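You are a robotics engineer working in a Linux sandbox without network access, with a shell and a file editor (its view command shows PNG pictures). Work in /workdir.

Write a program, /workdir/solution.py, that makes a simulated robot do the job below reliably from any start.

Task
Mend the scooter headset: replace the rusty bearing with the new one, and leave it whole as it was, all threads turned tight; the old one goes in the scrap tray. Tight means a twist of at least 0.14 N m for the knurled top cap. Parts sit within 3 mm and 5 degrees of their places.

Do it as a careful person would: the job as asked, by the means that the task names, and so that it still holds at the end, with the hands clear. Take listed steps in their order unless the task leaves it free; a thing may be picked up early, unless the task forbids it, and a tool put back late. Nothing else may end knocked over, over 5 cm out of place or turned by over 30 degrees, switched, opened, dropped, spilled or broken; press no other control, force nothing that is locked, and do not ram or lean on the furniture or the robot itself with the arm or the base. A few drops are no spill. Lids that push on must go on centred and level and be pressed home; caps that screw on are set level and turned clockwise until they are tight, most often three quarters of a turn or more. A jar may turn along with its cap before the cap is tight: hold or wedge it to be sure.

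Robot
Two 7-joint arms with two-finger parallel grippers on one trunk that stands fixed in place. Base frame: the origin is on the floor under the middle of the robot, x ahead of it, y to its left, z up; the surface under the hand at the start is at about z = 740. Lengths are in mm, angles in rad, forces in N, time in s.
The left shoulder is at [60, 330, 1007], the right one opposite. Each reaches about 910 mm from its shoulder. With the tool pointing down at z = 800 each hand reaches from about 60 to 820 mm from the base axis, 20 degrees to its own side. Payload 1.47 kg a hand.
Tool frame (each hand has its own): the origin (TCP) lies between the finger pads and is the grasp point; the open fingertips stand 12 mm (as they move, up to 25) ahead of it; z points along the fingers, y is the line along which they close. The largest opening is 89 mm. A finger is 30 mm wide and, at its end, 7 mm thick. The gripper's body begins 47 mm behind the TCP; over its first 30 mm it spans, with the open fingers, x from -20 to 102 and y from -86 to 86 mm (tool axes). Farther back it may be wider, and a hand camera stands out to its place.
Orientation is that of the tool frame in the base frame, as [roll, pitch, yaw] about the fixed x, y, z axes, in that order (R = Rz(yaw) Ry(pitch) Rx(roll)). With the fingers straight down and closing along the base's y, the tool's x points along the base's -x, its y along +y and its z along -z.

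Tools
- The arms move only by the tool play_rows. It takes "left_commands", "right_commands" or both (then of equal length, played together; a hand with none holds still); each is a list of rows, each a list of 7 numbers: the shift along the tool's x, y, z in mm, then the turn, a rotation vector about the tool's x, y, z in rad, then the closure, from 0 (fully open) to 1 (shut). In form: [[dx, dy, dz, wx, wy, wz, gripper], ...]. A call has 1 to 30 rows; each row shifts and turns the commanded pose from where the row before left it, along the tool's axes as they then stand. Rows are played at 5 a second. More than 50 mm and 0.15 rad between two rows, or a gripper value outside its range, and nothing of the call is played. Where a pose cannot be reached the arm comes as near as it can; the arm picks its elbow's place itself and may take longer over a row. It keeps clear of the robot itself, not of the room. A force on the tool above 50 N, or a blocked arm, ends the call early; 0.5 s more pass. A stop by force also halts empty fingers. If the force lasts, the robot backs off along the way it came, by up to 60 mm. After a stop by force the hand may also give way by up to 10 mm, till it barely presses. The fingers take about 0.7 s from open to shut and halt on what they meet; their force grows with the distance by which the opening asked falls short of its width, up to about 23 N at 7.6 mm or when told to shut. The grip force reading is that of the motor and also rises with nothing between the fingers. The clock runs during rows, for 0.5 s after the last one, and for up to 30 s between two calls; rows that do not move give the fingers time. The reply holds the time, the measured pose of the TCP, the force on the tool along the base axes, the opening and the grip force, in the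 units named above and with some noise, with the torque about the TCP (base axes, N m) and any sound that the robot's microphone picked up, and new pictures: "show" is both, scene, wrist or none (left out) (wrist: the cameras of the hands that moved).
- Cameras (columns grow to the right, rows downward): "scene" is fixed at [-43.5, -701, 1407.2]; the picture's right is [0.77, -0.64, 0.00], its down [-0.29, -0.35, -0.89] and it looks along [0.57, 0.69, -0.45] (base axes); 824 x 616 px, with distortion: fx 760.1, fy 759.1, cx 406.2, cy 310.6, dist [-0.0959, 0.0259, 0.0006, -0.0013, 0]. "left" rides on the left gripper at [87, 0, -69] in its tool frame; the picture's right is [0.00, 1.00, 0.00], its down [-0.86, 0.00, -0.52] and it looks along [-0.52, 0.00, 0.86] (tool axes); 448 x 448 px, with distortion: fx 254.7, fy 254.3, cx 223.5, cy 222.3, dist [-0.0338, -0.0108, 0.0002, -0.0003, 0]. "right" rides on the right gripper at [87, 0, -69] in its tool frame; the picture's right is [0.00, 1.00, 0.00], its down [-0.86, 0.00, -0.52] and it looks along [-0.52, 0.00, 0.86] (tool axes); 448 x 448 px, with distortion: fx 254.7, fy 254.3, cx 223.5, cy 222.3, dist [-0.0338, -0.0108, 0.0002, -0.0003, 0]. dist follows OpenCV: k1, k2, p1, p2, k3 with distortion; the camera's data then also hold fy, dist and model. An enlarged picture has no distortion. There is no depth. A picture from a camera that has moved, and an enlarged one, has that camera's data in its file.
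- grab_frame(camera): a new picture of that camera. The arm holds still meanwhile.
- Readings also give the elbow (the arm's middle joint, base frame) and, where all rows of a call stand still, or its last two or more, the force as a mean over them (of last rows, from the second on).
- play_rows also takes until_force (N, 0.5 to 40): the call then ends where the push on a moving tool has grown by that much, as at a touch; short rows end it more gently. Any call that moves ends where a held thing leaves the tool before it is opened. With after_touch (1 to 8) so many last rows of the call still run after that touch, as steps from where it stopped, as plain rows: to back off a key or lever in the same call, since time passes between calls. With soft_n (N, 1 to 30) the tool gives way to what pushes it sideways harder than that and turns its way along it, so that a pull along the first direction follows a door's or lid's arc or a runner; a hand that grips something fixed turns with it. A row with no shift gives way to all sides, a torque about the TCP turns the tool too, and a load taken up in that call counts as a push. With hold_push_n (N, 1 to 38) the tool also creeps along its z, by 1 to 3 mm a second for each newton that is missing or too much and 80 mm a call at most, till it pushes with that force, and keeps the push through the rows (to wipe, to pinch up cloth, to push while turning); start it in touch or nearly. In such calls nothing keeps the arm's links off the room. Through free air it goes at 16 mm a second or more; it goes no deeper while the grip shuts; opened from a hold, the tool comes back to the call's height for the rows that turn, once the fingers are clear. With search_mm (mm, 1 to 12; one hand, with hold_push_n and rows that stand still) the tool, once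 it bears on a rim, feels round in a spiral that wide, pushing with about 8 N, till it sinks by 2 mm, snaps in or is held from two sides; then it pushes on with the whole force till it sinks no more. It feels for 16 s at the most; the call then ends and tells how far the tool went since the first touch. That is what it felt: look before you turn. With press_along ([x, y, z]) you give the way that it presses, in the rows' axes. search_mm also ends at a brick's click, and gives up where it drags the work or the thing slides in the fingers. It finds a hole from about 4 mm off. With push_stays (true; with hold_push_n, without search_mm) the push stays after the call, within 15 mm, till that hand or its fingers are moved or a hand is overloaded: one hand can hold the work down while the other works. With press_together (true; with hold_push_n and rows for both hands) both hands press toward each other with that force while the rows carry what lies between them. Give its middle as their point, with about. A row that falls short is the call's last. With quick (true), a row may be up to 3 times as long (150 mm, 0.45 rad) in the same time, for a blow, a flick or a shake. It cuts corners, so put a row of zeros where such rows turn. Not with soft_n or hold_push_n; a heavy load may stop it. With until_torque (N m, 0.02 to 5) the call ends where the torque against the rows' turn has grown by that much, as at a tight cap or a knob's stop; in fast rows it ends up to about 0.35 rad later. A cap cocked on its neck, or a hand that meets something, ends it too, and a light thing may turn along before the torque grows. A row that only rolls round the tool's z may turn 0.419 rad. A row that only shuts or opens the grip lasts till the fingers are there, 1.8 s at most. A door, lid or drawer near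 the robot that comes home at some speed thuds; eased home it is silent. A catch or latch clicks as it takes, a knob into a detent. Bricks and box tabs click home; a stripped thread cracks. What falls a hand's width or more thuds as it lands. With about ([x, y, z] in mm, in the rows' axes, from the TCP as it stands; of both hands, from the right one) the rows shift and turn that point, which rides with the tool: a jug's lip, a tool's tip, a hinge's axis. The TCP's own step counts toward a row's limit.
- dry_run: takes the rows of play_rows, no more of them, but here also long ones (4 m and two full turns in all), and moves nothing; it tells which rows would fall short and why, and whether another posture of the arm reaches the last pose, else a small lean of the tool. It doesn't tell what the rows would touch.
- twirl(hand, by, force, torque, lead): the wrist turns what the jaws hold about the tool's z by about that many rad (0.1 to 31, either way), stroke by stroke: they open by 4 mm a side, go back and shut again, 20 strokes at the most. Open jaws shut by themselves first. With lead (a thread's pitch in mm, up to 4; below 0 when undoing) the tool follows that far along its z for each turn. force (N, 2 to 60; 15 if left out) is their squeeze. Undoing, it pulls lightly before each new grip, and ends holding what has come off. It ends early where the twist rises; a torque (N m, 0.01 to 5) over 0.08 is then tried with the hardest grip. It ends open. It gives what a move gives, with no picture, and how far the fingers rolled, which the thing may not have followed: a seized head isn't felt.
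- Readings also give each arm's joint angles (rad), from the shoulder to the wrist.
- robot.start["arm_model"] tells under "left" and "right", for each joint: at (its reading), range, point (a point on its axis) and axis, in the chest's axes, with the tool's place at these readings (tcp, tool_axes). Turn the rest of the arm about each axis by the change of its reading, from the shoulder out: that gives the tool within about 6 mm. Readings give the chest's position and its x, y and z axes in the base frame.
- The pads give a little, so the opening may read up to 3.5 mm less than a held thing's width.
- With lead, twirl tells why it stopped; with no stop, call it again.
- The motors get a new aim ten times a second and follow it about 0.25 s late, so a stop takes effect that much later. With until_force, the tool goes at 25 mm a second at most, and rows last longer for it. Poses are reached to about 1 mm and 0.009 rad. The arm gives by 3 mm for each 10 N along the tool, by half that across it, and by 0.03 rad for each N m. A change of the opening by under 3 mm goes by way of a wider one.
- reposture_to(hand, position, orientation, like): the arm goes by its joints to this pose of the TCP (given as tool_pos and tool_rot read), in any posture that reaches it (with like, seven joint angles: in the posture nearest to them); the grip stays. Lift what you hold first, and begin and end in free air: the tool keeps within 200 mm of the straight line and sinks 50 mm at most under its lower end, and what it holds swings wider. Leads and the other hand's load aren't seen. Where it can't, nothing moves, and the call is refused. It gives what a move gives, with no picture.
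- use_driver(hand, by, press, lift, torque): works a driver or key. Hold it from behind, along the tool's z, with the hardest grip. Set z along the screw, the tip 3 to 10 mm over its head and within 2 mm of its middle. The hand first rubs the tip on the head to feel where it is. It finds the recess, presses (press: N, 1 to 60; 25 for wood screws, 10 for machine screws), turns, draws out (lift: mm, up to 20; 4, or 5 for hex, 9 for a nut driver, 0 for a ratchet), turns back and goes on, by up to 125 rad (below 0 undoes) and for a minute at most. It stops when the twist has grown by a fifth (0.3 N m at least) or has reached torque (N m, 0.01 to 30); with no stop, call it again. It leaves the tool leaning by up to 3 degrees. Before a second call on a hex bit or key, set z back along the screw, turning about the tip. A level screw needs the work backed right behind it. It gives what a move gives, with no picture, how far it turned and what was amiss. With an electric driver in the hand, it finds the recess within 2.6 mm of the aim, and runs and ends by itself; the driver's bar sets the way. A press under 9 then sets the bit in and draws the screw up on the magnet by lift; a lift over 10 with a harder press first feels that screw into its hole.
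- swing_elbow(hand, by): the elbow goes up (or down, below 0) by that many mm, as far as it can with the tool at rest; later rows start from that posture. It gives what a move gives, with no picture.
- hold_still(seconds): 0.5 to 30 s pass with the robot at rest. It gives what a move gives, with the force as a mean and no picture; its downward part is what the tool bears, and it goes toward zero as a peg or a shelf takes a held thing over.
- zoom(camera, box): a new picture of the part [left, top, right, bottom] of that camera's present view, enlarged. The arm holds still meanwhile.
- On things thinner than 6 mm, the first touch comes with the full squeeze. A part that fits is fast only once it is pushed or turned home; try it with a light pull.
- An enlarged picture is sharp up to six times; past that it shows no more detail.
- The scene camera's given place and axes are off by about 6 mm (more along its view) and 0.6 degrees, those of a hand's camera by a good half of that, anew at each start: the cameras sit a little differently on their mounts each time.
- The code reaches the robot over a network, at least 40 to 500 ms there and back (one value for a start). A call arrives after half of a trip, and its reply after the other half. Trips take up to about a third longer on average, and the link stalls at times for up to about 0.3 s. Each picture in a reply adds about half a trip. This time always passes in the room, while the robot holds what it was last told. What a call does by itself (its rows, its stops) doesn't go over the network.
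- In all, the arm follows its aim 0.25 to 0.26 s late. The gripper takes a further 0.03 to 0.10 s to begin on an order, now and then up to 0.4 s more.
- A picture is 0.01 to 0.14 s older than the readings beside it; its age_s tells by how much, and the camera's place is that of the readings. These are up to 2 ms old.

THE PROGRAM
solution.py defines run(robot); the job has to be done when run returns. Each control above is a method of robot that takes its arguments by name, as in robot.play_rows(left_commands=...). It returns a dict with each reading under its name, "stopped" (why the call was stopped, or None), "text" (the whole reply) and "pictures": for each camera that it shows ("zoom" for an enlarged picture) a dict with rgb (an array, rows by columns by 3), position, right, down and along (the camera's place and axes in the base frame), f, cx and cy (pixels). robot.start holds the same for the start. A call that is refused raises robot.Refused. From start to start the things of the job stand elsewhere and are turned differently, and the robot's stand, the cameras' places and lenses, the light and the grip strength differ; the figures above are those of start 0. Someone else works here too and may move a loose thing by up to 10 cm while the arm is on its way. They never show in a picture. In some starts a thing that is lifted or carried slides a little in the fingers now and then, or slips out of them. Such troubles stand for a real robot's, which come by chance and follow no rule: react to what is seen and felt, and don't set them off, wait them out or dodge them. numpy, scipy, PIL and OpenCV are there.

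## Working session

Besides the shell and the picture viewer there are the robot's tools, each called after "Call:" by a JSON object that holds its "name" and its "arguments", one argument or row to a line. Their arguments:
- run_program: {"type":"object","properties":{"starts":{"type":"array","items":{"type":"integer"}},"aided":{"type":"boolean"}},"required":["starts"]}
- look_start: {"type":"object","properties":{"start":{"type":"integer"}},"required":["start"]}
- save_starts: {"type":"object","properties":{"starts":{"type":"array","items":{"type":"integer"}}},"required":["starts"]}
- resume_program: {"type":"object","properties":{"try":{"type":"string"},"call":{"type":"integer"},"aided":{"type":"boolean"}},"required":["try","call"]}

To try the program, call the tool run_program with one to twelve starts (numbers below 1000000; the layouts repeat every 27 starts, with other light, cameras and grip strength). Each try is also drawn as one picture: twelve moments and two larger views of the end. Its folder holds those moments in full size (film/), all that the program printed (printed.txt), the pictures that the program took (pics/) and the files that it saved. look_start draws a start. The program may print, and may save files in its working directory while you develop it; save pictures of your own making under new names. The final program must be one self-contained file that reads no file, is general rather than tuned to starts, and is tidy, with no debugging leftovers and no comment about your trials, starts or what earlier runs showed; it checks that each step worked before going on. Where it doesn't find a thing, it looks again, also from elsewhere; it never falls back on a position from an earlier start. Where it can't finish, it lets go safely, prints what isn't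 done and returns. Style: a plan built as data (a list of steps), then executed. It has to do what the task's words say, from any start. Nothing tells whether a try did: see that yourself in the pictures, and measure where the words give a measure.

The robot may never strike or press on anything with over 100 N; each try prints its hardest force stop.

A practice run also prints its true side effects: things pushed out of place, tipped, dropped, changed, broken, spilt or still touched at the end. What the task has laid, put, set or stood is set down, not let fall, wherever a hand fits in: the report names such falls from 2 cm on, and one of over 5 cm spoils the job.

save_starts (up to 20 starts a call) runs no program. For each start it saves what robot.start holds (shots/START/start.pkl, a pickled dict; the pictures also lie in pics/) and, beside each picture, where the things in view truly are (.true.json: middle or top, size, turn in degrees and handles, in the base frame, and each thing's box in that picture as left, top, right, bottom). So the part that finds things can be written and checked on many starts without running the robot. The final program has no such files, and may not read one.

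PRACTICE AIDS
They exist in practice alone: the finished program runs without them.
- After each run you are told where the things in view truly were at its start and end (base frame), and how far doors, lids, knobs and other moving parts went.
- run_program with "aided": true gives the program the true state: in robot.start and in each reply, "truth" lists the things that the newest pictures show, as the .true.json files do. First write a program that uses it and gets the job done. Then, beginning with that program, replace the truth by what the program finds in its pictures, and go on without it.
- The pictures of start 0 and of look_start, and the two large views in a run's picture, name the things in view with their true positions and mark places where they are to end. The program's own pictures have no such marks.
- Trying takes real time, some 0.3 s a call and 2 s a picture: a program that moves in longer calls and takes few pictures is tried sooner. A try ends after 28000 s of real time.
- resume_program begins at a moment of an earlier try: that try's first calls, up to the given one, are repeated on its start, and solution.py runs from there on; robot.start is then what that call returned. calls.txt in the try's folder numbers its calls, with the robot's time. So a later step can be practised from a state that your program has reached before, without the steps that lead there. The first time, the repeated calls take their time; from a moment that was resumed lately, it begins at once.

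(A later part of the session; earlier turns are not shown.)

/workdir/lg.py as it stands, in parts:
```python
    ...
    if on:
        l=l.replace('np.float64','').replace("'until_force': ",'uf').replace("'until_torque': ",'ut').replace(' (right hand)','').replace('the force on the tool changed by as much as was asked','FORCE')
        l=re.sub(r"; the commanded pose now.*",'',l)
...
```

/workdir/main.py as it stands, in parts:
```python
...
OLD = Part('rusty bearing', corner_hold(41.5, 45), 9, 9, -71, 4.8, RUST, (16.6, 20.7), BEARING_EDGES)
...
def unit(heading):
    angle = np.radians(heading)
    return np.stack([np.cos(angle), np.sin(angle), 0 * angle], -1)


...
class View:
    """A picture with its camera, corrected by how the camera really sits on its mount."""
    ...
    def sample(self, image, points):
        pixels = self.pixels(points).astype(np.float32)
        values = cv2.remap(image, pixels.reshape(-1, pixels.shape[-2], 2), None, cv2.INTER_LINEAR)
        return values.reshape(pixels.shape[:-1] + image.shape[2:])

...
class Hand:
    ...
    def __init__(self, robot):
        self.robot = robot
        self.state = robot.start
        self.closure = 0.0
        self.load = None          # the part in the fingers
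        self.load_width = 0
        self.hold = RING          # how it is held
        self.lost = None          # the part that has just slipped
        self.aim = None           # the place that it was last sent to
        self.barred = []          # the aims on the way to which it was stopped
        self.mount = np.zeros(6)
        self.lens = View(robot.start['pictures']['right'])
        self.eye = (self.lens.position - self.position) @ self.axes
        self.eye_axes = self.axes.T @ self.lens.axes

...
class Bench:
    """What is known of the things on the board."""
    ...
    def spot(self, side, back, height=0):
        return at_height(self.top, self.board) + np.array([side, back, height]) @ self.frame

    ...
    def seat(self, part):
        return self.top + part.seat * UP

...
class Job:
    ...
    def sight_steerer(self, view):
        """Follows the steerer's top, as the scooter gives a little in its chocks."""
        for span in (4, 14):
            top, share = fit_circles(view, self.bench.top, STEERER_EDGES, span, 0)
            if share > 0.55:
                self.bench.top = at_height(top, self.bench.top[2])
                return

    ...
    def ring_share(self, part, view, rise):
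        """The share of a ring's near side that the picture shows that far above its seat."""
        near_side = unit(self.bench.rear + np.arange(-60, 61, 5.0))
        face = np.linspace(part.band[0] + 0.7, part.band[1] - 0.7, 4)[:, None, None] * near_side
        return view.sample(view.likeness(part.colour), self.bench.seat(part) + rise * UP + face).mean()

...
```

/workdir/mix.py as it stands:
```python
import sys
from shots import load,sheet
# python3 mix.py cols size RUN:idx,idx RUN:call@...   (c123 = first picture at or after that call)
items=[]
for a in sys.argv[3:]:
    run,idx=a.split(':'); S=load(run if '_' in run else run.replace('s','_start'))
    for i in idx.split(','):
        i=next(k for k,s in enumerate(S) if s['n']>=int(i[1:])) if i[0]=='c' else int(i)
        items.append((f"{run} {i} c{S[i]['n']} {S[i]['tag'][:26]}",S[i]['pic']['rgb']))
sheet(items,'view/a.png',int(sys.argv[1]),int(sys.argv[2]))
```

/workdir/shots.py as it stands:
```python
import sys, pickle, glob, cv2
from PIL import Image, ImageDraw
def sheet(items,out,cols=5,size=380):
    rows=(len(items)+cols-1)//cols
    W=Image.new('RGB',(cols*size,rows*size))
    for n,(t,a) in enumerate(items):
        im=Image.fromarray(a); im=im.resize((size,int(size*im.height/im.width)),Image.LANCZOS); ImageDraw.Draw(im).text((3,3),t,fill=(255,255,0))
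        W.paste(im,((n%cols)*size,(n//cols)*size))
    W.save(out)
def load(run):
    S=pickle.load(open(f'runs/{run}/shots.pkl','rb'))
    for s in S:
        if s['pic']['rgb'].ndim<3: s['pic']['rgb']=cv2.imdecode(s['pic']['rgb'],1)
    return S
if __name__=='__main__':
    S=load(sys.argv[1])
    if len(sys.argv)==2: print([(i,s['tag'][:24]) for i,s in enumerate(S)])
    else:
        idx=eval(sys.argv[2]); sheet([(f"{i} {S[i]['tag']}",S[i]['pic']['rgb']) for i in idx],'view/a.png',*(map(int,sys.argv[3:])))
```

```bash
cd /workdir; sed -n '466,476p;566,576p;814,822p' runs/027_start310/log.txt | cut -c1-330 | sed 's/np.float64//g'; grep -n "option" runs/027_start310/log.txt | sed -n '28,75p' | grep -v "88\.[0-9], 45\|89\.[0-9], 45" | cut -c1-140
```

```text
      make_out centring ring [375.4, -154.3, 756.8] axis[-0.0, -0.0, -1.0] lugsFalse sure False
399 t822.2 go<pick_up:centring 23  p[370.7, -170.3, 812.0] h69.9 w88.7 F[-0.12, 0.0, -0.14] T0.02 q[0.62, 0.18, -0.74, 2.83, 1.76, 1.3, -2.94, 156, -307, 1289] 
      option (176, [37.0, 70.0, -15.0, 18.0], [375.4, -154.3, 753.5], 70, [-0.0, -0.0, -35.0], -45) cpu 0.4
400 t824.1 pick_up:centring<take:centring 3  p[370.6, -170.1, 812.1] h69.9 w54.8 F[0.16, 0.15, -0.08] T0.01 q[0.62, 0.18, -0.74, 2.83, 1.76, 1.3, -2.94, 156, -307, 1289] 
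401 t826.8 close_on:centring<pick_up:centring 6 {'until_force': 7} p[368.1, -170.1, 775.4] h70.1 w54.8 F[-0.39, 0.42, 2.76] T-0.05 q[0.57, 0.4, -0.67, 2.79, 1.85, 1.44, -3.04, 205, -275, 1263] ["stopped in row 6 (right hand): the force on the tool changed by as much as was asked; the commanded pose now lies on the row's line, as
402 t828.0 close_on:centring<pick_up:centring 2  p[368.1, -170.1, 775.5] h69.9 w54.8 F[0.26, 0.27, 0.57] T0.03 q[0.57, 0.4, -0.67, 2.79, 1.85, 1.44, -3.04, 205, -275, 1263] 
403 t829.9 pick_up:centring<take:centring 5  p[367.6, -170.7, 810.3] h69.9 w54.8 F[0.11, -0.05, 0.02] T0.01 q[0.61, 0.18, -0.72, 2.84, 1.76, 1.31, -2.95, 157, -306, 1290] 
405 t834.7 ease_arm<locate:centring 18  p[414.3, -82.4, 1196.8] h91.0 w54.8 F[0.13, 0.04, -0.12] T-0.03 q[0.48, -0.38, -0.19, 1.98, 0.71, 1.34, -1.4, 11, -365, 1299] 
406 t836.1 ease_arm<locate:centring reposture_to  p[412.6, -80.7, 1194.7] h91.0 w54.8 F[-0.6, 0.2, 0.5] T0.0 q[0.24, -0.37, -0.0, 1.99, 0.78, 1.39, -1.44, 4, -343, 1297] 
407 t837.4 ease_arm<locate:centring 2  p[412.6, -80.7, 1194.9] h90.9 w54.8 F[0.18, 0.08, -0.11] T0.0 q[0.24, -0.37, -0.0, 1.98, 0.78, 1.39, -1.44, 4, -343, 1297] 
408 t839.3 locate:centring<pick_up:centring 3  p[412.6, -80.7, 1194.9] h90.9 w89.1 F[-0.1, 0.01, 0.08] T-0.02 q[0.24, -0.37, -0.0, 1.98, 0.78, 1.39, -1.44, 4, -343, 1297] 
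      fit_circles [375.62, -154.57, 758.32] d[-0.2, -0.3, -2.9] share 0.76
      make_out centring ring [375.6, -154.3, 756.8] axis[-0.0, -0.0, -1.0] lugsFalse sure False
485 t985.5 go<pick_up:centring 18  p[371.4, -172.4, 814.6] h70.1 w88.9 F[0.29, 0.06, -0.22] T0.01 q[0.59, 0.17, -0.72, 2.83, 1.74, 1.29, -2.93, 151, -310, 1287] 
      option (176, [37.0, 70.0, -15.0, 18.0], [375.6, -154.3, 753.5], 70, [-0.0, -0.0, -35.0], -45) cpu 0.4
486 t987.3 pick_up:centring<take:centring 3  p[371.3, -172.2, 814.6] h70.2 w55.1 F[0.12, -0.14, -0.1] T0.03 q[0.59, 0.17, -0.72, 2.83, 1.74, 1.29, -2.93, 151, -310, 1287] 
487 t990.1 close_on:centring<pick_up:centring 6 {'until_force': 7} p[369.1, -169.7, 775.0] h70.1 w55.1 F[-0.19, -0.88, 5.91] T-0.01 q[0.59, 0.4, -0.68, 2.78, 1.85, 1.44, -3.03, 206, -270, 1262] ["stopped in row 6 (right hand): the force on the tool changed by as much as was asked; the commanded pose now lies on the row's line, a
488 t991.4 close_on:centring<pick_up:centring 2  p[369.2, -169.7, 775.1] h70.1 w55.1 F[-0.07, 0.25, 1.17] T-0.03 q[0.59, 0.4, -0.68, 2.78, 1.85, 1.44, -3.03, 206, -270, 1262] 
489 t993.3 pick_up:centring<take:centring 5  p[370.6, -170.8, 811.2] h70.0 w55.1 F[0.06, 0.04, 0.22] T-0.04 q[0.62, 0.2, -0.74, 2.83, 1.76, 1.33, -2.95, 159, -302, 1287] 
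491 t998.4 ease_arm<locate:centring 18  p[413.6, -79.4, 1193.9] h90.8 w55.1 F[-0.3, 0.16, 0.02] T0.0 q[0.5, -0.38, -0.2, 1.99, 0.7, 1.32, -1.38, 9, -369, 1300] 
492 t999.7 ease_arm<locate:centring reposture_to  p[412.8, -80.2, 1194.8] h90.8 w55.1 F[-0.7, 1.4, 0.6] T0.0 q[0.26, -0.37, -0.02, 1.98, 0.77, 1.38, -1.44, 5, -346, 1299] 
493 t1001.0 ease_arm<locate:centring 2  p[412.8, -80.4, 1194.7] h90.8 w55.1 F[-0.31, 0.0, 0.05] T0.01 q[0.26, -0.37, -0.02, 1.98, 0.77, 1.38, -1.44, 5, -346, 1299] 
      make_out centring ring [374.3, -154.2, 756.8] axis[-0.0, -0.0, -1.0] lugsFalse sure False
696 t1381.9 go<pick_up:centring 18  p[368.3, -170.4, 811.8] h69.7 w88.9 F[0.29, -0.12, 0.01] T-0.03 q[0.75, 0.2, -0.86, 2.84, 1.77, 1.32, -2.93, 154, -296, 1289] 
      option (176, [37.0, 70.0, -15.0, 18.0], [374.3, -154.2, 753.5], 70, [-0.0, -0.0, -35.0], -45) cpu 0.4
697 t1384.0 pick_up:centring<take:centring 3  p[368.1, -170.2, 811.8] h69.8 w54.7 F[0.26, -0.07, 0.11] T-0.02 q[0.75, 0.2, -0.86, 2.84, 1.77, 1.32, -2.93, 154, -296, 1288] 
698 t1386.6 close_on:centring<pick_up:centring 6 {'until_force': 7} p[368.7, -171.0, 775.5] h69.9 w54.7 F[-1.87, 0.78, 5.28] T-0.01 q[0.71, 0.44, -0.79, 2.79, 1.87, 1.51, -3.02, 205, -256, 1255] ["stopped in row 6 (right hand): the force on the tool changed by as much as was asked; the commanded pose now lies on the row's line, 
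699 t1387.9 close_on:centring<pick_up:centring 2  p[368.6, -171.0, 775.6] h70.0 w54.7 F[-0.3, -0.24, 1.52] T0.0 q[0.71, 0.44, -0.79, 2.79, 1.87, 1.51, -3.02, 204, -255, 1257] 
700 t1389.8 pick_up:centring<take:centring 5  p[368.2, -169.8, 811.7] h69.9 w54.7 F[-0.37, 0.14, 0.02] T0.04 q[0.77, 0.21, -0.88, 2.84, 1.78, 1.35, -2.94, 156, -293, 1286] 
702 t1394.7 ease_arm<locate:centring 18  p[410.3, -81.8, 1194.2] h90.7 w54.7 F[0.21, 0.18, -0.01] T0.02 q[0.55, -0.4, -0.23, 2.0, 0.68, 1.31, -1.37, 9, -372, 1297] 
703 t1396.2 ease_arm<locate:centring reposture_to  p[412.6, -80.4, 1195.4] h90.7 w54.7 F[-1.0, -0.4, 0.4] T-0.02 q[0.23, -0.37, 0.0, 1.98, 0.78, 1.39, -1.44, 4, -342, 1298] 
429:      option (400, [37.0, 20.0, -12.0, 18.0], [374.3, -155.6, 753.5], 90, [-0.0, -0.0, -35.0], 20) cpu 0.8
436:      option (2, [37.0, 20.0, -12.0, 18.0], [373.9, -154.5, 750.9], 90, [-0.0, -0.0, -51.3], None) cpu 0.3
449:      option (400, [37.0, 20.0, -12.0, 18.0], [374.7, -153.9, 753.5], 90, [-0.0, -0.0, -35.0], 20) cpu 0.8
455:      option (2, [37.0, 20.0, -12.0, 18.0], [373.9, -154.5, 750.9], 90, [-0.0, -0.0, -51.3], None) cpu 0.3
468:      option (176, [37.0, 70.0, -15.0, 18.0], [375.4, -154.3, 753.5], 70, [-0.0, -0.0, -35.0], -45) cpu 0.4
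484:      option (400, [37.0, 20.0, -12.0, 18.0], [375.3, -154.2, 753.5], 90, [-0.0, -0.0, -35.0], 20) cpu 0.5
492:      option (2, [37.0, 20.0, -12.0, 18.0], [373.9, -154.5, 750.9], 90, [-0.0, -0.0, -51.3], None) cpu 0.3
505:      option (400, [37.0, 20.0, -12.0, 18.0], [375.3, -153.5, 753.5], 90, [-0.0, -0.0, -35.0], 20) cpu 0.4
514:      option (2, [37.0, 20.0, -12.0, 18.0], [373.9, -154.5, 750.9], 90, [-0.0, -0.0, -51.3], None) cpu 0.3
527:      option (400, [37.0, 20.0, -12.0, 18.0], [374.0, -155.0, 753.5], 90, [-0.0, -0.0, -35.0], 20) cpu 0.5
533:      option (2, [37.0, 20.0, -12.0, 18.0], [373.9, -154.5, 750.9], 90, [-0.0, -0.0, -51.3], None) cpu 0.3
546:      option (400, [37.0, 20.0, -12.0, 18.0], [374.6, -154.0, 753.5], 90, [-0.0, -0.0, -35.0], 20) cpu 0.5
552:      option (2, [37.0, 20.0, -12.0, 18.0], [373.9, -154.5, 750.9], 90, [-0.0, -0.0, -51.3], None) cpu 0.3
569:      option (176, [37.0, 70.0, -15.0, 18.0], [375.6, -154.3, 753.5], 70, [-0.0, -0.0, -35.0], -45) cpu 0.4
585:      option (400, [37.0, 20.0, -12.0, 18.0], [375.7, -154.3, 753.5], 90, [-0.0, -0.0, -35.0], 20) cpu 0.5
594:      option (2, [37.0, 20.0, -12.0, 18.0], [373.9, -154.5, 750.9], 90, [-0.0, -0.0, -51.3], None) cpu 0.3
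607:      option (400, [37.0, 20.0, -12.0, 18.0], [374.5, -155.2, 753.5], 90, [-0.0, -0.0, -35.0], 20) cpu 0.5
614:      option (2, [37.0, 20.0, -12.0, 18.0], [373.9, -154.5, 750.9], 90, [-0.0, -0.0, -51.3], None) cpu 0.3
627:      option (400, [37.0, 20.0, -12.0, 18.0], [374.2, -154.0, 753.5], 90, [-0.0, -0.0, -35.0], 20) cpu 0.5
633:      option (2, [37.0, 20.0, -12.0, 18.0], [373.9, -154.5, 750.9], 90, [-0.0, -0.0, -51.3], None) cpu 0.3
646:      option (400, [37.0, 20.0, -12.0, 18.0], [375.0, -153.6, 753.5], 90, [-0.0, -0.0, -35.0], 20) cpu 0.5
654:      option (2, [37.0, 20.0, -12.0, 18.0], [373.9, -154.5, 750.9], 90, [-0.0, -0.0, -51.3], None) cpu 0.3
667:      option (400, [37.0, 20.0, -12.0, 18.0], [375.5, -154.2, 753.5], 90, [-0.0, -0.0, -35.0], 20) cpu 0.5
673:      option (2, [37.0, 20.0, -12.0, 18.0], [373.9, -154.5, 750.9], 90, [-0.0, -0.0, -51.3], None) cpu 0.3
686:      option (400, [37.0, 20.0, -12.0, 18.0], [374.2, -154.5, 753.5], 90, [-0.0, -0.0, -35.0], 20) cpu 0.5
695:      option (2, [37.0, 20.0, -12.0, 18.0], [373.9, -154.5, 750.9], 90, [-0.0, -0.0, -51.3], None) cpu 0.3
708:      option (400, [37.0, 20.0, -12.0, 18.0], [375.0, -153.8, 753.5], 90, [-0.0, -0.0, -35.0], 20) cpu 0.5
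716:      option (2, [37.0, 20.0, -12.0, 18.0], [373.9, -154.5, 750.9], 90, [-0.0, -0.0, -51.3], None) cpu 0.3
729:      option (400, [37.0, 20.0, -12.0, 18.0], [374.5, -155.1, 753.5], 90, [-0.0, -0.0, -35.0], 20) cpu 0.5
736:      option (2, [37.0, 20.0, -12.0, 18.0], [373.9, -154.5, 750.9], 90, [-0.0, -0.0, -51.3], None) cpu 0.3
749:      option (400, [37.0, 20.0, -12.0, 18.0], [374.9, -155.9, 753.5], 90, [-0.0, -0.0, -35.0], 20) cpu 0.5
```

```bash
cd /workdir; cat > t23.py <<'EOF'
import glob,numpy as np,collections,pickle
from main import *
from shots import load
class J(Job):
    def __init__(s,top): s.bench=Bench(top)
def hsv(c): return cv2.cvtColor(np.float32(c).reshape(1,1,3),cv2.COLOR_RGB2HSV)[0,0]
out=[]
for r in sorted(glob.glob('runs/02[0-9]_*')):
    try: S=load(r[5:])
    except Exception: continue
    wood=None
    for i,s in enumerate(S):
        if s['tag'].startswith('inspect<find_tray') or s['tag'].startswith('find_tray'):
            v=View(s['pic'],s['mount']); b=Bench(s['top'])
            pts=np.array([[b.spot(sd,bk) for sd in range(100,220,10)] for bk in range(-200,200,10)])
            wood=np.median(v.sample(v.rgb,pts).reshape(-1,3),0); break
    for i,s in enumerate(S):
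        if s['tag'].startswith('look_at_headset:rusty<pull_off'):
            j=J(s['top']); v=View(s['pic'],s['mount']); j.sight_steerer(v)
            near=unit(-90+np.arange(-60,61,5.0)); face=np.linspace(17.3,20,4)[:,None,None]*near
            c=v.sample(v.rgb,j.bench.seat(OLD)+face)
            med=np.median(v.rgb.reshape(-1,3),0)
            print(r[5:],i,'share %.2f'%j.ring_share(OLD,v,0),'wood',np.round(hsv(wood),2) if wood is not None else None,'med',np.round(hsv(med),2),'rust',[np.round(hsv(np.median(x,0)),2).tolist() for x in c])
            break
EOF
python3 t23.py | sed 's/00000[0-9]*//g; s/9999[0-9]*//g' | cut -c1-260
```

```text
024_start100 32 share 0.82 wood [39.04  0.37  0.75] med [37.14  0.35  0.47] rust [[18.8, 0.57, 0.27], [26.760000228881836, 0.36, 0.15], [29.3, 0.31, 0.17], [20.25, 0.61, 0.28]]
024_start101 44 share 0.95 wood [35.97  0.41  0.69] med [32.09  0.42  0.4 ] rust [[19.37, 0.61, 0.20], [17.20, 0.47, 0.18], [25.5, 0.4, 0.15], [19.360000610351562, 0.58, 0.23]]
024_start102 49 share 0.98 wood [33.26  0.43  0.79] med [29.39  0.44  0.44] rust [[19.05, 0.62, 0.15], [19.530000686645508, 0.58, 0.23], [22.43000030517578, 0.40, 0.17], [25.360000610351562, 0.51, 0.2]]
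024_start103 32 share 0.98 wood [33.94  0.44  0.7 ] med [28.97  0.46  0.49] rust [[18.6200008392334, 0.62, 0.28], [20.64, 0.50, 0.2], [21.56, 0.43, 0.18], [18.05, 0.62, 0.31]]
024_start104 42 share 0.97 wood [35.55  0.37  0.82] med [35.12  0.32  0.51] rust [[19.2, 0.6, 0.23], [22.47, 0.49, 0.25], [24.760000228881836, 0.33, 0.18], [20.690000534057617, 0.54, 0.23]]
024_start105 40 share 0.86 wood [30.53  0.51  0.76] med [31.82  0.39  0.66] rust [[19.020000457763672, 0.62, 0.38], [23.97, 0.47, 0.23], [24.6, 0.49, 0.23], [19.13, 0.66, 0.46]]
024_start106 37 share 0.98 wood [30.91  0.49  0.62] med [30.64  0.4   0.46] rust [[18.92, 0.67, 0.21], [21.270000457763672, 0.56, 0.17], [23.95, 0.43, 0.15], [20.21, 0.66, 0.21]]
024_start107 39 share 0.97 wood [32.99  0.47  0.64] med [30.    0.47  0.38] rust [[17.690000534057617, 0.66, 0.21], [23.80, 0.52, 0.14], [24.54, 0.46, 0.12], [18.790000915527344, 0.72, 0.23]]
024_start108 29 share 0.93 wood [34.7   0.44  0.66] med [30.57  0.46  0.45] rust [[20.290000915527344, 0.63, 0.2], [22.18000030517578, 0.55, 0.23], [25.09000015258789, 0.38, 0.17], [20.110000610351562, 0.58, 0.20]]
024_start109 34 share 0.87 wood [39.08  0.3   0.78] med [30.7   0.33  0.51] rust [[18.7, 0.51, 0.25], [20.43000030517578, 0.38, 0.23], [21.940000534057617, 0.2, 0.20], [18.90, 0.47, 0.25]]
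024_start111 39 share 0.95 wood [34.58  0.44  0.68] med [34.47  0.4   0.46] rust [[20.450000762939453, 0.66, 0.21], [19.12, 0.56, 0.20], [24.18000030517578, 0.43, 0.18], [21.860000610351562, 0.55, 0.23]]
026_start112 32 share 0.96 wood [35.4   0.39  0.76] med [34.88  0.31  0.54] rust [[19.34000015258789, 0.57, 0.34], [23.37, 0.4, 0.2], [24.87, 0.37, 0.20], [19.260000228881836, 0.61, 0.37]]
026_start113 29 share 0.97 wood [32.01  0.5   0.8 ] med [25.19  0.54  0.59] rust [[18.64, 0.70, 0.27], [21.64, 0.61, 0.25], [25.18000030517578, 0.46, 0.20], [22.46, 0.62, 0.27]]
026_start114 39 share 0.84 wood [36.82  0.39  0.75] med [28.06  0.46  0.53] rust [[19.760000228881836, 0.58, 0.37], [24.34000015258789, 0.4, 0.20], [26.770000457763672, 0.34, 0.20], [20.30, 0.62, 0.41]]
026_start115 34 share 0.99 wood [29.98  0.5   0.88] med [27.69  0.45  0.56] rust [[18.81, 0.67, 0.33], [20.48, 0.6, 0.23], [23.110000610351562, 0.5, 0.21], [18.14, 0.72, 0.31]]
026_start116 29 share 0.93 wood [35.8   0.41  0.69] med [36.    0.34  0.45] rust [[19.42, 0.61, 0.28], [21.82, 0.51, 0.18], [26.56, 0.4, 0.18], [18.21, 0.61, 0.25]]
026_start118 36 share 0.99 wood [33.    0.44  0.65] med [30.61  0.42  0.45] rust [[20.110000610351562, 0.61, 0.25], [24.3, 0.46, 0.18], [24.010000228881836, 0.41, 0.15], [19.23, 0.68, 0.34]]
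026_start119 44 share 0.87 wood [33.46  0.38  0.68] med [30.    0.34  0.5 ] rust [[12.81, 0.28, 0.10], [16.97, 0.50, 0.25], [20.450000762939453, 0.38, 0.18], [24.65, 0.36, 0.17]]
026_start120 49 share 1.00 wood [33.68  0.37  0.66] med [30.81  0.31  0.47] rust [[18.75, 0.56, 0.25], [21.07, 0.34, 0.15], [21.45, 0.43, 0.18], [17.15, 0.58, 0.33]]
026_start121 34 share 1.00 wood [31.91  0.39  0.56] med [33.53  0.28  0.47] rust [[18.770000457763672, 0.56, 0.25], [20.040000915527344, 0.33, 0.15], [23.62, 0.31, 0.17], [18.940000534057617, 0.58, 0.28]]
026_start122 62 share 0.93 wood [34.21  0.44  0.74] med [27.54  0.49  0.49] rust [[17.37, 0.63, 0.21], [19.350000381469727, 0.55, 0.28], [25.350000381469727, 0.4, 0.2], [22.010000228881836, 0.56, 0.21]]
026_start123 32 share 0.99 wood [33.09  0.37  0.72] med [23.27  0.46  0.42] rust [[17.13, 0.56, 0.15], [18.93000030517578, 0.47, 0.20], [20.67, 0.33, 0.15], [20.63, 0.43, 0.17]]
027_start302 29 share 0.97 wood [33.69  0.42  0.69] med [28.42  0.46  0.49] rust [[18.190000534057617, 0.58, 0.3], [25.64, 0.41, 0.18], [22.46, 0.4, 0.18], [19.55, 0.64, 0.37]]
027_start303 29 share 0.76 wood [39.95  0.32  0.7 ] med [28.75  0.42  0.45] rust [[20.20, 0.50, 0.31], [32.72, 0.31, 0.17], [27.05, 0.31, 0.17], [21.25, 0.56, 0.34]]
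027_start304 29 share 0.89 wood [34.58  0.44  0.78] med [34.74  0.41  0.55] rust [[19.780000686645508, 0.62, 0.34], [25.14, 0.51, 0.21], [28.46, 0.40, 0.21], [21.020000457763672, 0.66, 0.34]]
027_start305 29 share 0.81 wood [37.04  0.43  0.71] med [35.71  0.37  0.44] rust [[20.8700008392334, 0.62, 0.25], [28.90, 0.44, 0.15], [26.530000686645508, 0.50, 0.18], [20.06, 0.62, 0.3]]
027_start306 29 share 0.97 wood [30.45  0.46  0.57] med [29.27  0.37  0.44] rust [[19.280000686645508, 0.67, 0.15], [22.84000015258789, 0.49, 0.18], [26.97, 0.4, 0.15], [23.540000915527344, 0.6, 0.18]]
027_start307 29 share 0.85 wood [34.77  0.47  0.74] med [31.82  0.47  0.55] rust [[20.88, 0.63, 0.31], [24.2, 0.5, 0.20], [29.13, 0.46, 0.20], [21.70, 0.6, 0.31]]
027_start308 29 share 0.97 wood [33.49  0.46  0.62] med [31.25  0.42  0.45] rust [[18.34000015258789, 0.66, 0.20], [19.860000610351562, 0.56, 0.18], [23.57, 0.41, 0.15], [19.75, 0.67, 0.2]]
027_start309 29 share 0.99 wood [32.69  0.44  0.72] med [31.84  0.37  0.51] rust [[19.34000015258789, 0.63, 0.28], [20.72, 0.52, 0.21], [26.37, 0.41, 0.2], [18.030000686645508, 0.63, 0.3]]
027_start310 71 share 0.87 wood [33.    0.45  0.73] med [34.74  0.36  0.62] rust [[22.30, 0.6, 0.3], [25.72, 0.38, 0.23], [21.530000686645508, 0.43, 0.25], [17.790000915527344, 0.57, 0.37]]
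027_start311 29 share 0.36 wood [51.76  0.25  0.74] med [48.    0.26  0.54] rust [[29.97, 0.40, 0.15], [22.81, 0.43, 0.40], [42.619998931884766, 0.18, 0.23], [35.560001373291016, 0.21, 0.23]]
027_start312 29 share 0.93 wood [35.42  0.42  0.66] med [24.    0.53  0.37] rust [[19.17, 0.63, 0.20], [23.57, 0.56, 0.18], [27.09000015258789, 0.36, 0.15], [20.190000534057617, 0.62, 0.21]]
027_start313 32 share 0.94 wood [34.43  0.42  0.77] med [28.97  0.46  0.49] rust [[19.72, 0.61, 0.23], [22.2, 0.52, 0.23], [27.0, 0.37, 0.20], [21.81, 0.56, 0.28]]
```

```bash
cd /workdir; python3 mix.py 6 300 027s302:0 027s303:0 027s304:0 027s305:0 027s306:0 027s307:0 027s308:0 027s309:0 027s310:0 027s311:0 027s312:0 027s313:0 024s109:0 024s105:0 026s113:0 026s115:0 026s121:0 024s100:0
```

```text
(no output)
```

View /workdir/view/a.png

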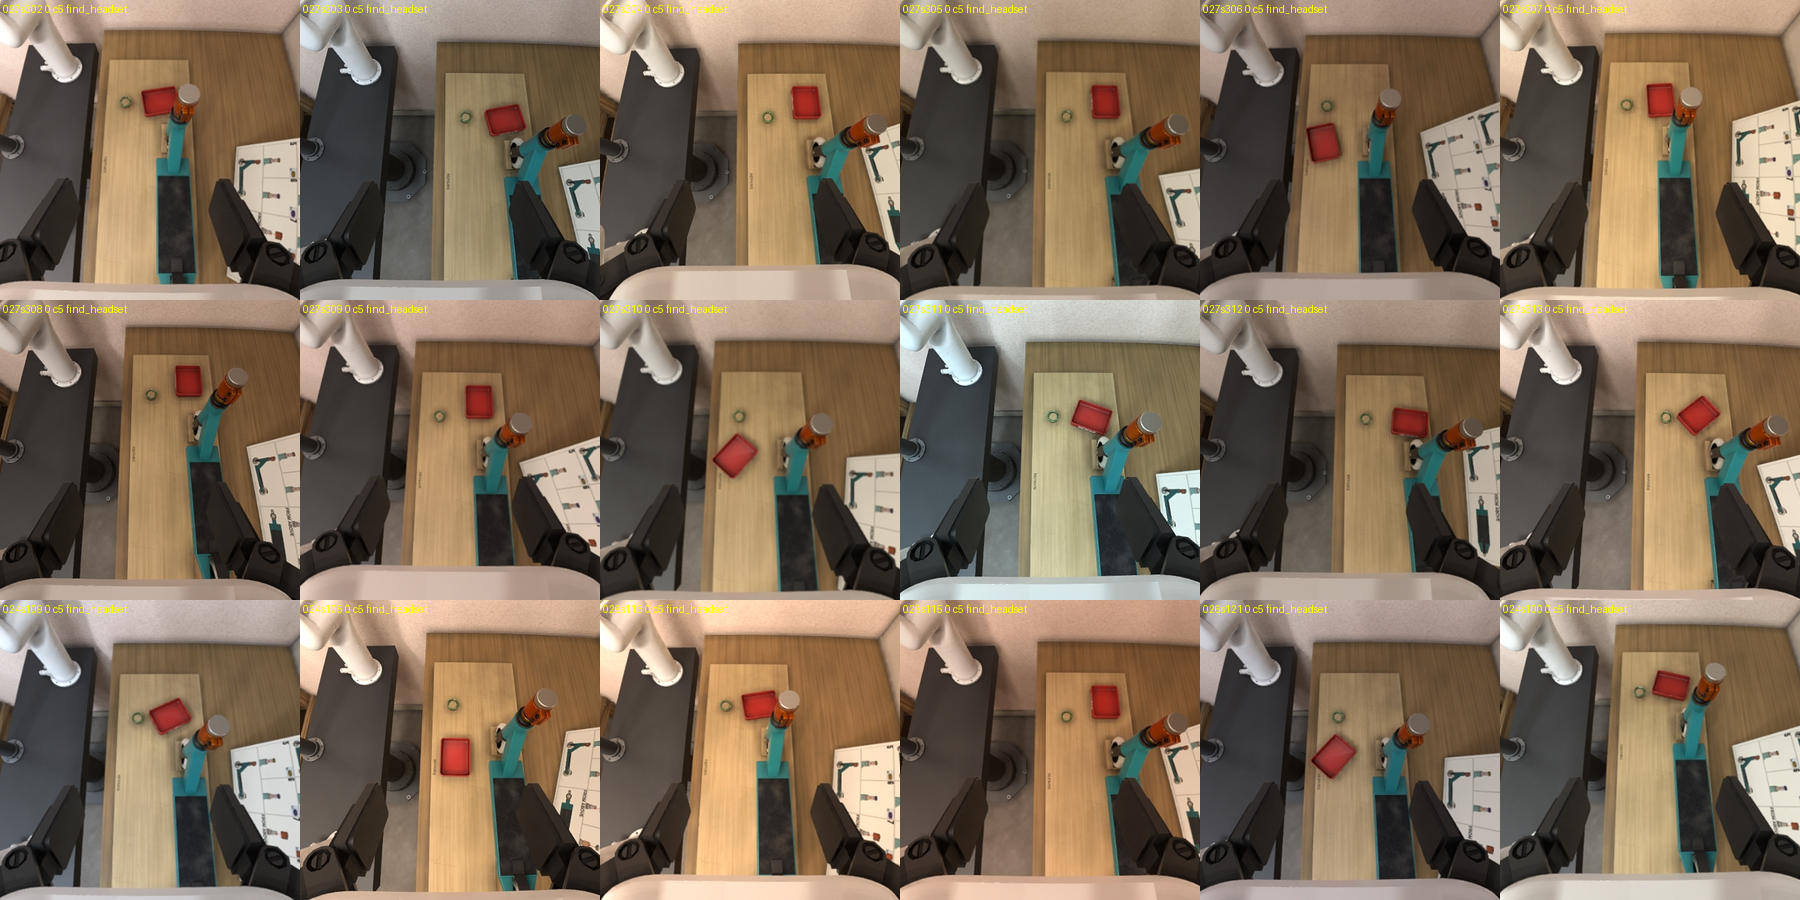

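Call:
{"name": "save_starts", "arguments": {
  "starts": [1000,1001,1002,1003,1004,1005,1006,1007,1008,1009,1010,1011,1012,1013,1014,1015,1016,1017,1018,1019]
}}

```text
shots/1000: start.pkl, pics/000_scene.true.json, pics/000_right.true.json, pics/000_left.true.json
shots/1001: start.pkl, pics/000_scene.true.json, pics/000_right.true.json, pics/000_left.true.json
shots/1002: start.pkl, pics/000_scene.true.json, pics/000_right.true.json, pics/000_left.true.json
shots/1003: start.pkl, pics/000_scene.true.json, pics/000_right.true.json, pics/000_left.true.json
shots/1004: start.pkl, pics/000_scene.true.json, pics/000_right.true.json, pics/000_left.true.json
shots/1005: start.pkl, pics/000_scene.true.json, pics/000_right.true.json, pics/000_left.true.json
shots/1006: start.pkl, pics/000_scene.true.json, pics/000_right.true.json, pics/000_left.true.json
shots/1007: start.pkl, pics/000_scene.true.json, pics/000_right.true.json, pics/000_left.true.json
shots/1008: start.pkl, pics/000_scene.true.json, pics/000_right.true.json, pics/000_left.true.json
shots/1009: start.pkl, pics/000_scene.true.json, pics/000_right.true.json, pics/000_left.true.json
shots/1010: start.pkl, pics/000_scene.true.json, pics/000_right.true.json, pics/000_left.true.json
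shots/1011: start.pkl, pics/000_scene.true.json, pics/000_right.true.json, pics/000_left.true.json
shots/1012: start.pkl, pics/000_scene.true.json, pics/000_right.true.json, pics/000_left.true.json
shots/1013: start.pkl, pics/000_scene.true.json, pics/000_right.true.json, pics/000_left.true.json
shots/1014: start.pkl, pics/000_scene.true.json, pics/000_right.true.json, pics/000_left.true.json
shots/1015: start.pkl, pics/000_scene.true.json, pics/000_right.true.json, pics/000_left.true.json
shots/1016: start.pkl, pics/000_scene.true.json, pics/000_right.true.json, pics/000_left.true.json
shots/1017: start.pkl, pics/000_scene.true.json, pics/000_right.true.json, pics/000_left.true.json
shots/1018: start.pkl, pics/000_scene.true.json, pics/000_right.true.json, pics/000_left.true.json
shots/1019: start.pkl, pics/000_scene.true.json, pics/000_right.true.json, pics/000_left.true.json
```

Call:
{"name": "save_starts", "arguments": {
  "starts": [1020,1021,1022,1023,1024,1025,1026,1027,1028,1029,1030,1031,1032,1033,1034,1035,1036,1037,1038,1039]
}}

```text
shots/1020: start.pkl, pics/000_scene.true.json, pics/000_right.true.json, pics/000_left.true.json
shots/1021: start.pkl, pics/000_scene.true.json, pics/000_right.true.json, pics/000_left.true.json
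shots/1022: start.pkl, pics/000_scene.true.json, pics/000_right.true.json, pics/000_left.true.json
shots/1023: start.pkl, pics/000_scene.true.json, pics/000_right.true.json, pics/000_left.true.json
shots/1024: start.pkl, pics/000_scene.true.json, pics/000_right.true.json, pics/000_left.true.json
shots/1025: start.pkl, pics/000_scene.true.json, pics/000_right.true.json, pics/000_left.true.json
shots/1026: start.pkl, pics/000_scene.true.json, pics/000_right.true.json, pics/000_left.true.json
shots/1027: start.pkl, pics/000_scene.true.json, pics/000_right.true.json, pics/000_left.true.json
shots/1028: start.pkl, pics/000_scene.true.json, pics/000_right.true.json, pics/000_left.true.json
shots/1029: start.pkl, pics/000_scene.true.json, pics/000_right.true.json, pics/000_left.true.json
shots/1030: start.pkl, pics/000_scene.true.json, pics/000_right.true.json, pics/000_left.true.json
shots/1031: start.pkl, pics/000_scene.true.json, pics/000_right.true.json, pics/000_left.true.json
shots/1032: start.pkl, pics/000_scene.true.json, pics/000_right.true.json, pics/000_left.true.json
shots/1033: start.pkl, pics/000_scene.true.json, pics/000_right.true.json, pics/000_left.true.json
shots/1034: start.pkl, pics/000_scene.true.json, pics/000_right.true.json, pics/000_left.true.json
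shots/1035: start.pkl, pics/000_scene.true.json, pics/000_right.true.json, pics/000_left.true.json
shots/1036: start.pkl, pics/000_scene.true.json, pics/000_right.true.json, pics/000_left.true.json
shots/1037: start.pkl, pics/000_scene.true.json, pics/000_right.true.json, pics/000_left.true.json
shots/1038: start.pkl, pics/000_scene.true.json, pics/000_right.true.json, pics/000_left.true.json
shots/1039: start.pkl, pics/000_scene.true.json, pics/000_right.true.json, pics/000_left.true.json
```

Call:
{"name": "save_starts", "arguments": {
  "starts": [1040,1041,1042,1043,1044,1045,1046,1047,1048,1049,1050,1051,1052,1053,1054,1055,1056,1057,1058,1059]
}}

```text
shots/1040: start.pkl, pics/000_scene.true.json, pics/000_right.true.json, pics/000_left.true.json
shots/1041: start.pkl, pics/000_scene.true.json, pics/000_right.true.json, pics/000_left.true.json
shots/1042: start.pkl, pics/000_scene.true.json, pics/000_right.true.json, pics/000_left.true.json
shots/1043: start.pkl, pics/000_scene.true.json, pics/000_right.true.json, pics/000_left.true.json
shots/1044: start.pkl, pics/000_scene.true.json, pics/000_right.true.json, pics/000_left.true.json
shots/1045: start.pkl, pics/000_scene.true.json, pics/000_right.true.json, pics/000_left.true.json
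shots/1046: start.pkl, pics/000_scene.true.json, pics/000_right.true.json, pics/000_left.true.json
shots/1047: start.pkl, pics/000_scene.true.json, pics/000_right.true.json, pics/000_left.true.json
shots/1048: start.pkl, pics/000_scene.true.json, pics/000_right.true.json, pics/000_left.true.json
shots/1049: start.pkl, pics/000_scene.true.json, pics/000_right.true.json, pics/000_left.true.json
shots/1050: start.pkl, pics/000_scene.true.json, pics/000_right.true.json, pics/000_left.true.json
shots/1051: start.pkl, pics/000_scene.true.json, pics/000_right.true.json, pics/000_left.true.json
shots/1052: start.pkl, pics/000_scene.true.json, pics/000_right.true.json, pics/000_left.true.json
shots/1053: start.pkl, pics/000_scene.true.json, pics/000_right.true.json, pics/000_left.true.json
shots/1054: start.pkl, pics/000_scene.true.json, pics/000_right.true.json, pics/000_left.true.json
shots/1055: start.pkl, pics/000_scene.true.json, pics/000_right.true.json, pics/000_left.true.json
shots/1056: start.pkl, pics/000_scene.true.json, pics/000_right.true.json, pics/000_left.true.json
shots/1057: start.pkl, pics/000_scene.true.json, pics/000_right.true.json, pics/000_left.true.json
shots/1058: start.pkl, pics/000_scene.true.json, pics/000_right.true.json, pics/000_left.true.json
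shots/1059: start.pkl, pics/000_scene.true.json, pics/000_right.true.json, pics/000_left.true.json
```

```bash
cd /workdir; cat > t24.py <<'EOF'
import glob,pickle,json,numpy as np
from main import *
from shots import sheet
def hsv(c): return cv2.cvtColor(np.float32(c).reshape(1,1,3),cv2.COLOR_RGB2HSV)[0,0]
R=[]
for d in sorted(glob.glob('shots/*/start.pkl')):
    st=pickle.load(open(d,'rb')); v=View(st['pictures']['right'])
    T=json.load(open(d.replace('start.pkl','pics/000_scene.true.json')))
    T=T if isinstance(T,list) else T.get('things',T)
    cap=[t for t in T if 'cap' in t['name']][0]['centre']
    b=Bench(np.array([cap[0],cap[1],1057.]))
    pts=np.array([[b.spot(sd,bk) for sd in range(100,220,10)] for bk in range(-100,300,10)])
    c=v.sample(v.rgb,pts).reshape(-1,3); c=c[c.max(1)>np.median(c.max(1))]
    if not len(c): continue
    w=np.median(c,0); R.append((w[0]/w[1],w[2]/w[1],d.split('/')[1],hsv(w),st['pictures']['right']['rgb']))
R.sort(key=lambda r:r[0])
for r in R[:8]+R[-5:]: print(r[2],'r/g %.3f b/g %.3f'%r[:2],np.round(r[3],2))
A=np.array([r[:2] for r in R]); print(len(R),np.percentile(A,[0,5,50,95,100],axis=0).T)
print('V',np.percentile([r[3][2] for r in R],[0,5,50,95,100]))
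R2=sorted(R,key=lambda r:r[1])
for r in R2[:3]+R2[-4:]: print(r[2],'r/g %.3f b/g %.3f'%r[:2],np.round(r[3],2))
EOF
python3 t24.py
```

```text
1022 r/g 1.135 b/g 0.764 [38.13  0.33  0.76]
1031 r/g 1.141 b/g 0.722 [39.83  0.37  0.64]
15 r/g 1.142 b/g 0.751 [38.16  0.34  0.66]
7 r/g 1.144 b/g 0.754 [37.82  0.34  0.7 ]
1000 r/g 1.147 b/g 0.760 [37.18  0.34  0.7 ]
1043 r/g 1.153 b/g 0.729 [38.38  0.37  0.82]
1004 r/g 1.155 b/g 0.706 [39.28  0.39  0.6 ]
1057 r/g 1.156 b/g 0.744 [37.26  0.36  0.75]
1049 r/g 1.269 b/g 0.707 [31.27  0.44  0.84]
1011 r/g 1.271 b/g 0.689 [32.06  0.46  0.71]
28 r/g 1.274 b/g 0.692 [31.77  0.46  0.75]
1018 r/g 1.274 b/g 0.666 [32.95  0.48  0.83]
1045 r/g 1.309 b/g 0.644 [32.11  0.51  0.76]
90 [[1.13536704 1.14973767 1.2108357  1.26856127 1.30943906]
 [0.64370853 0.66661373 0.70863527 0.75841295 0.77594203]]
V [0.57680571 0.62145415 0.71557617 0.8418714  0.94824797]
1045 r/g 1.309 b/g 0.644 [32.11  0.51  0.76]
1048 r/g 1.205 b/g 0.658 [37.53  0.45  0.83]
1052 r/g 1.219 b/g 0.663 [36.38  0.46  0.68]
1000 r/g 1.147 b/g 0.760 [37.18  0.34  0.7 ]
1044 r/g 1.161 b/g 0.761 [35.82  0.34  0.78]
1022 r/g 1.135 b/g 0.764 [38.13  0.33  0.76]
23 r/g 1.184 b/g 0.776 [32.93  0.34  0.7 ]
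```

```bash
cd /workdir; cat t21.py; cat t14.py | head -30; cat ed.py; python3 - <<'EOF'
from main import *
from shots import load
# is exposure fixed within a run?
for r in ('027_start311','027_start302','026_start121'):
    S=load(r); out=[]
    for s in S:
        if s['top'] is None or not s['tag'].startswith(('inspect','find_tray')): continue
        v=View(s['pic'],s['mount']); b=Bench(s['top'])
        pts=np.array([[b.spot(sd,bk) for sd in range(100,220,10)] for bk in range(-300,400,10)])
        c=v.sample(v.rgb,pts).reshape(-1,3); c=c[c.max(1)>0.3]
        if len(c)>20: w=np.median(c,0); out.append('%.2f/%.2f/%.2f'%(w[0],w[0]/w[1],w[2]/w[1]))
    print(r,out[:14])
EOF
```

```text
import sys,glob,numpy as np,collections
from multiprocessing import Pool
from shots import load
import main as new, main_v4a as old
from t14 import NAMES
def one(r):
    out=[]
    for i,s in enumerate(load(r)):
        if not(s['truth'] and s['tag'].startswith('inspect<locate')): continue
        T={t['name']:t for t in s['truth']}; nm=s['tag'].split(':')[1].split('<')[0]
        if nm not in sys.argv[1].split(','): continue
        res=[]
        for m in (old,new):
            part={p.name.split()[0]:p for p in (m.CAP,m.CLAMP,m.PURPLE,m.GOLD,m.COVER,m.BLUE,m.OLD,m.NEW)}[nm]
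            t=T.get(NAMES[{p.name:p for p in NAMES}[part.name]])
            v=m.View(s['pic'],s['mount']); ground=1058 if t and t['centre'][2]>1000 and s['pos'][2]>1100 and m.apart(s['pos'],t['centre'])<40 else 752
            # the zoom's middle pixel
            ray=v.ray(np.array(v.rgb.shape[1::-1])/2); c=v.position+ray*(ground+part.height-v.position[2])/ray[2]
            rest=m.make_out(v,part,c,ground,True)
            near=bool(t and abs(t['centre'][2]-ground)<40 and m.apart(t['centre'],c)<30)
            if rest is None: res.append('miss' if near else 'ok')
            elif not t or m.apart(rest.middle,t['centre'])>30: res.append('phantom')
            elif m.apart(rest.middle,t['centre'])>9 or abs(m.angle_between(rest.axis,m.UP)-t['tilt'])>12 and not(t['tilt']==180 and part.underside is None and part is not m.CLAMP): res.append(f"wrong{m.angle_between(rest.axis,m.UP):.0f}/{t['tilt']}")
            else: res.append('ok')
        out.append((r,i,nm,t and t["tilt"] if near else None,*res,getattr(new,"DEBUG",[])[:])); getattr(new,"DEBUG",[]).clear()
    return out
if __name__=='__main__':
    runs=[p.split('/')[1] for pre in sys.argv[2].split(',') for p in sorted(glob.glob(f'runs/{pre}_*'))]
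    with Pool(2) as p: R=sum(p.map(one,runs,1),[])
    print(collections.Counter((r[2],r[3] and round(r[3]/45)*45,r[4][:5],r[5][:5]) for r in R))
    for r in R:
        if r[3] or r[4:6]!=('ok','ok'): print(r)
import sys,glob,pickle,numpy as np,cv2
from shots import load
import main as m
from main import *
NAMES = {CAP: 'knurled top cap', CLAMP: 'orange bar clamp', PURPLE: 'purple headset spacer', GOLD: 'gold headset spacer', COVER: 'black dust cover', BLUE: 'blue centring ring', OLD: 'rusty bearing', NEW: 'new bearing'}
def cases(runs):
    for r in runs:
        for i,s in enumerate(load(r)):
            if s['truth'] and s['tag'].startswith('inspect'): yield r,i,s,{t['name']:t for t in s['truth']}
if __name__=='__main__':
  runs=[p.split('/')[1] for p in sorted(glob.glob('runs/021_*'))]
  for part in (OLD,COVER):
    rows=[]
    for r,i,s,T in cases(runs):
        t=T.get(NAMES[part])
        if not t or t['centre'][2]>780: continue
        v=View(s['pic'],s['mount']); c=np.array(t['centre'])+4.5*UP; px=v.pixels(c)
        if px.min()<30 or px.max()>v.rgb.shape[0]-30: continue
        hsv=cv2.cvtColor(cv2.blur(v.rgb,(2,2)),cv2.COLOR_RGB2HSV)
        f=lambda rad: np.median(v.sample(hsv,(c+rad*AROUND)[None])[0],0)
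        rows.append((r[-3:],i,f(np.mean(part.band)),f(8),f(part.hold.width/2+5),np.median(hsv[...,2])))
    print(part.name,len(rows))
    for x in rows[::max(1,len(rows)//14)]: print(x[0],x[1],*[np.round(a,2) for a in x[2:]])
class Ed:
    def __init__(s,f='main.py'): s.f=f; s.s=open(f).read()
    def rep(s,a,b,n=1):
        assert s.s.count(a)==n,(s.s.count(a),a); s.s=s.s.replace(a,b)
    def between(s,a,b,new):
        assert s.s.count(a)==1,(s.s.count(a),a)
        i=s.s.index(a); j=s.s.index(b,i); s.s=s.s[:i]+new+s.s[j:]
    def save(s): open(s.f,'w').write(s.s)
027_start311 ['0.74/1.03/0.78', '0.65/1.04/0.76', '0.55/1.06/0.76', '0.60/1.04/0.78', '0.59/1.07/0.76', '0.57/1.05/0.79', '0.61/1.05/0.76', '0.65/1.04/0.76', '0.59/1.03/0.78', '0.70/1.04/0.76', '0.63/1.04/0.75', '0.70/1.04/0.77', '0.64/1.05/0.75', '0.71/1.03/0.77']
027_start302 ['0.69/1.22/0.71', '0.64/1.24/0.70', '0.51/1.22/0.69', '0.62/1.22/0.71', '0.63/1.26/0.69', '0.51/1.29/0.70', '0.56/1.23/0.71', '0.54/1.24/0.70', '0.51/1.25/0.69', '0.63/1.24/0.70', '0.56/1.23/0.71', '0.49/1.28/0.69', '0.56/1.26/0.69', '0.58/1.21/0.72']
026_start121 ['0.57/1.21/0.74', '0.60/1.22/0.73', '0.45/1.23/0.73', '0.55/1.16/0.75', '0.64/1.17/0.75', '0.63/1.18/0.75', '0.54/1.23/0.76', '0.57/1.20/0.75', '0.50/1.19/0.76', '0.52/1.24/0.73', '0.55/1.20/0.75', '0.44/1.25/0.74', '0.51/1.21/0.77']
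```

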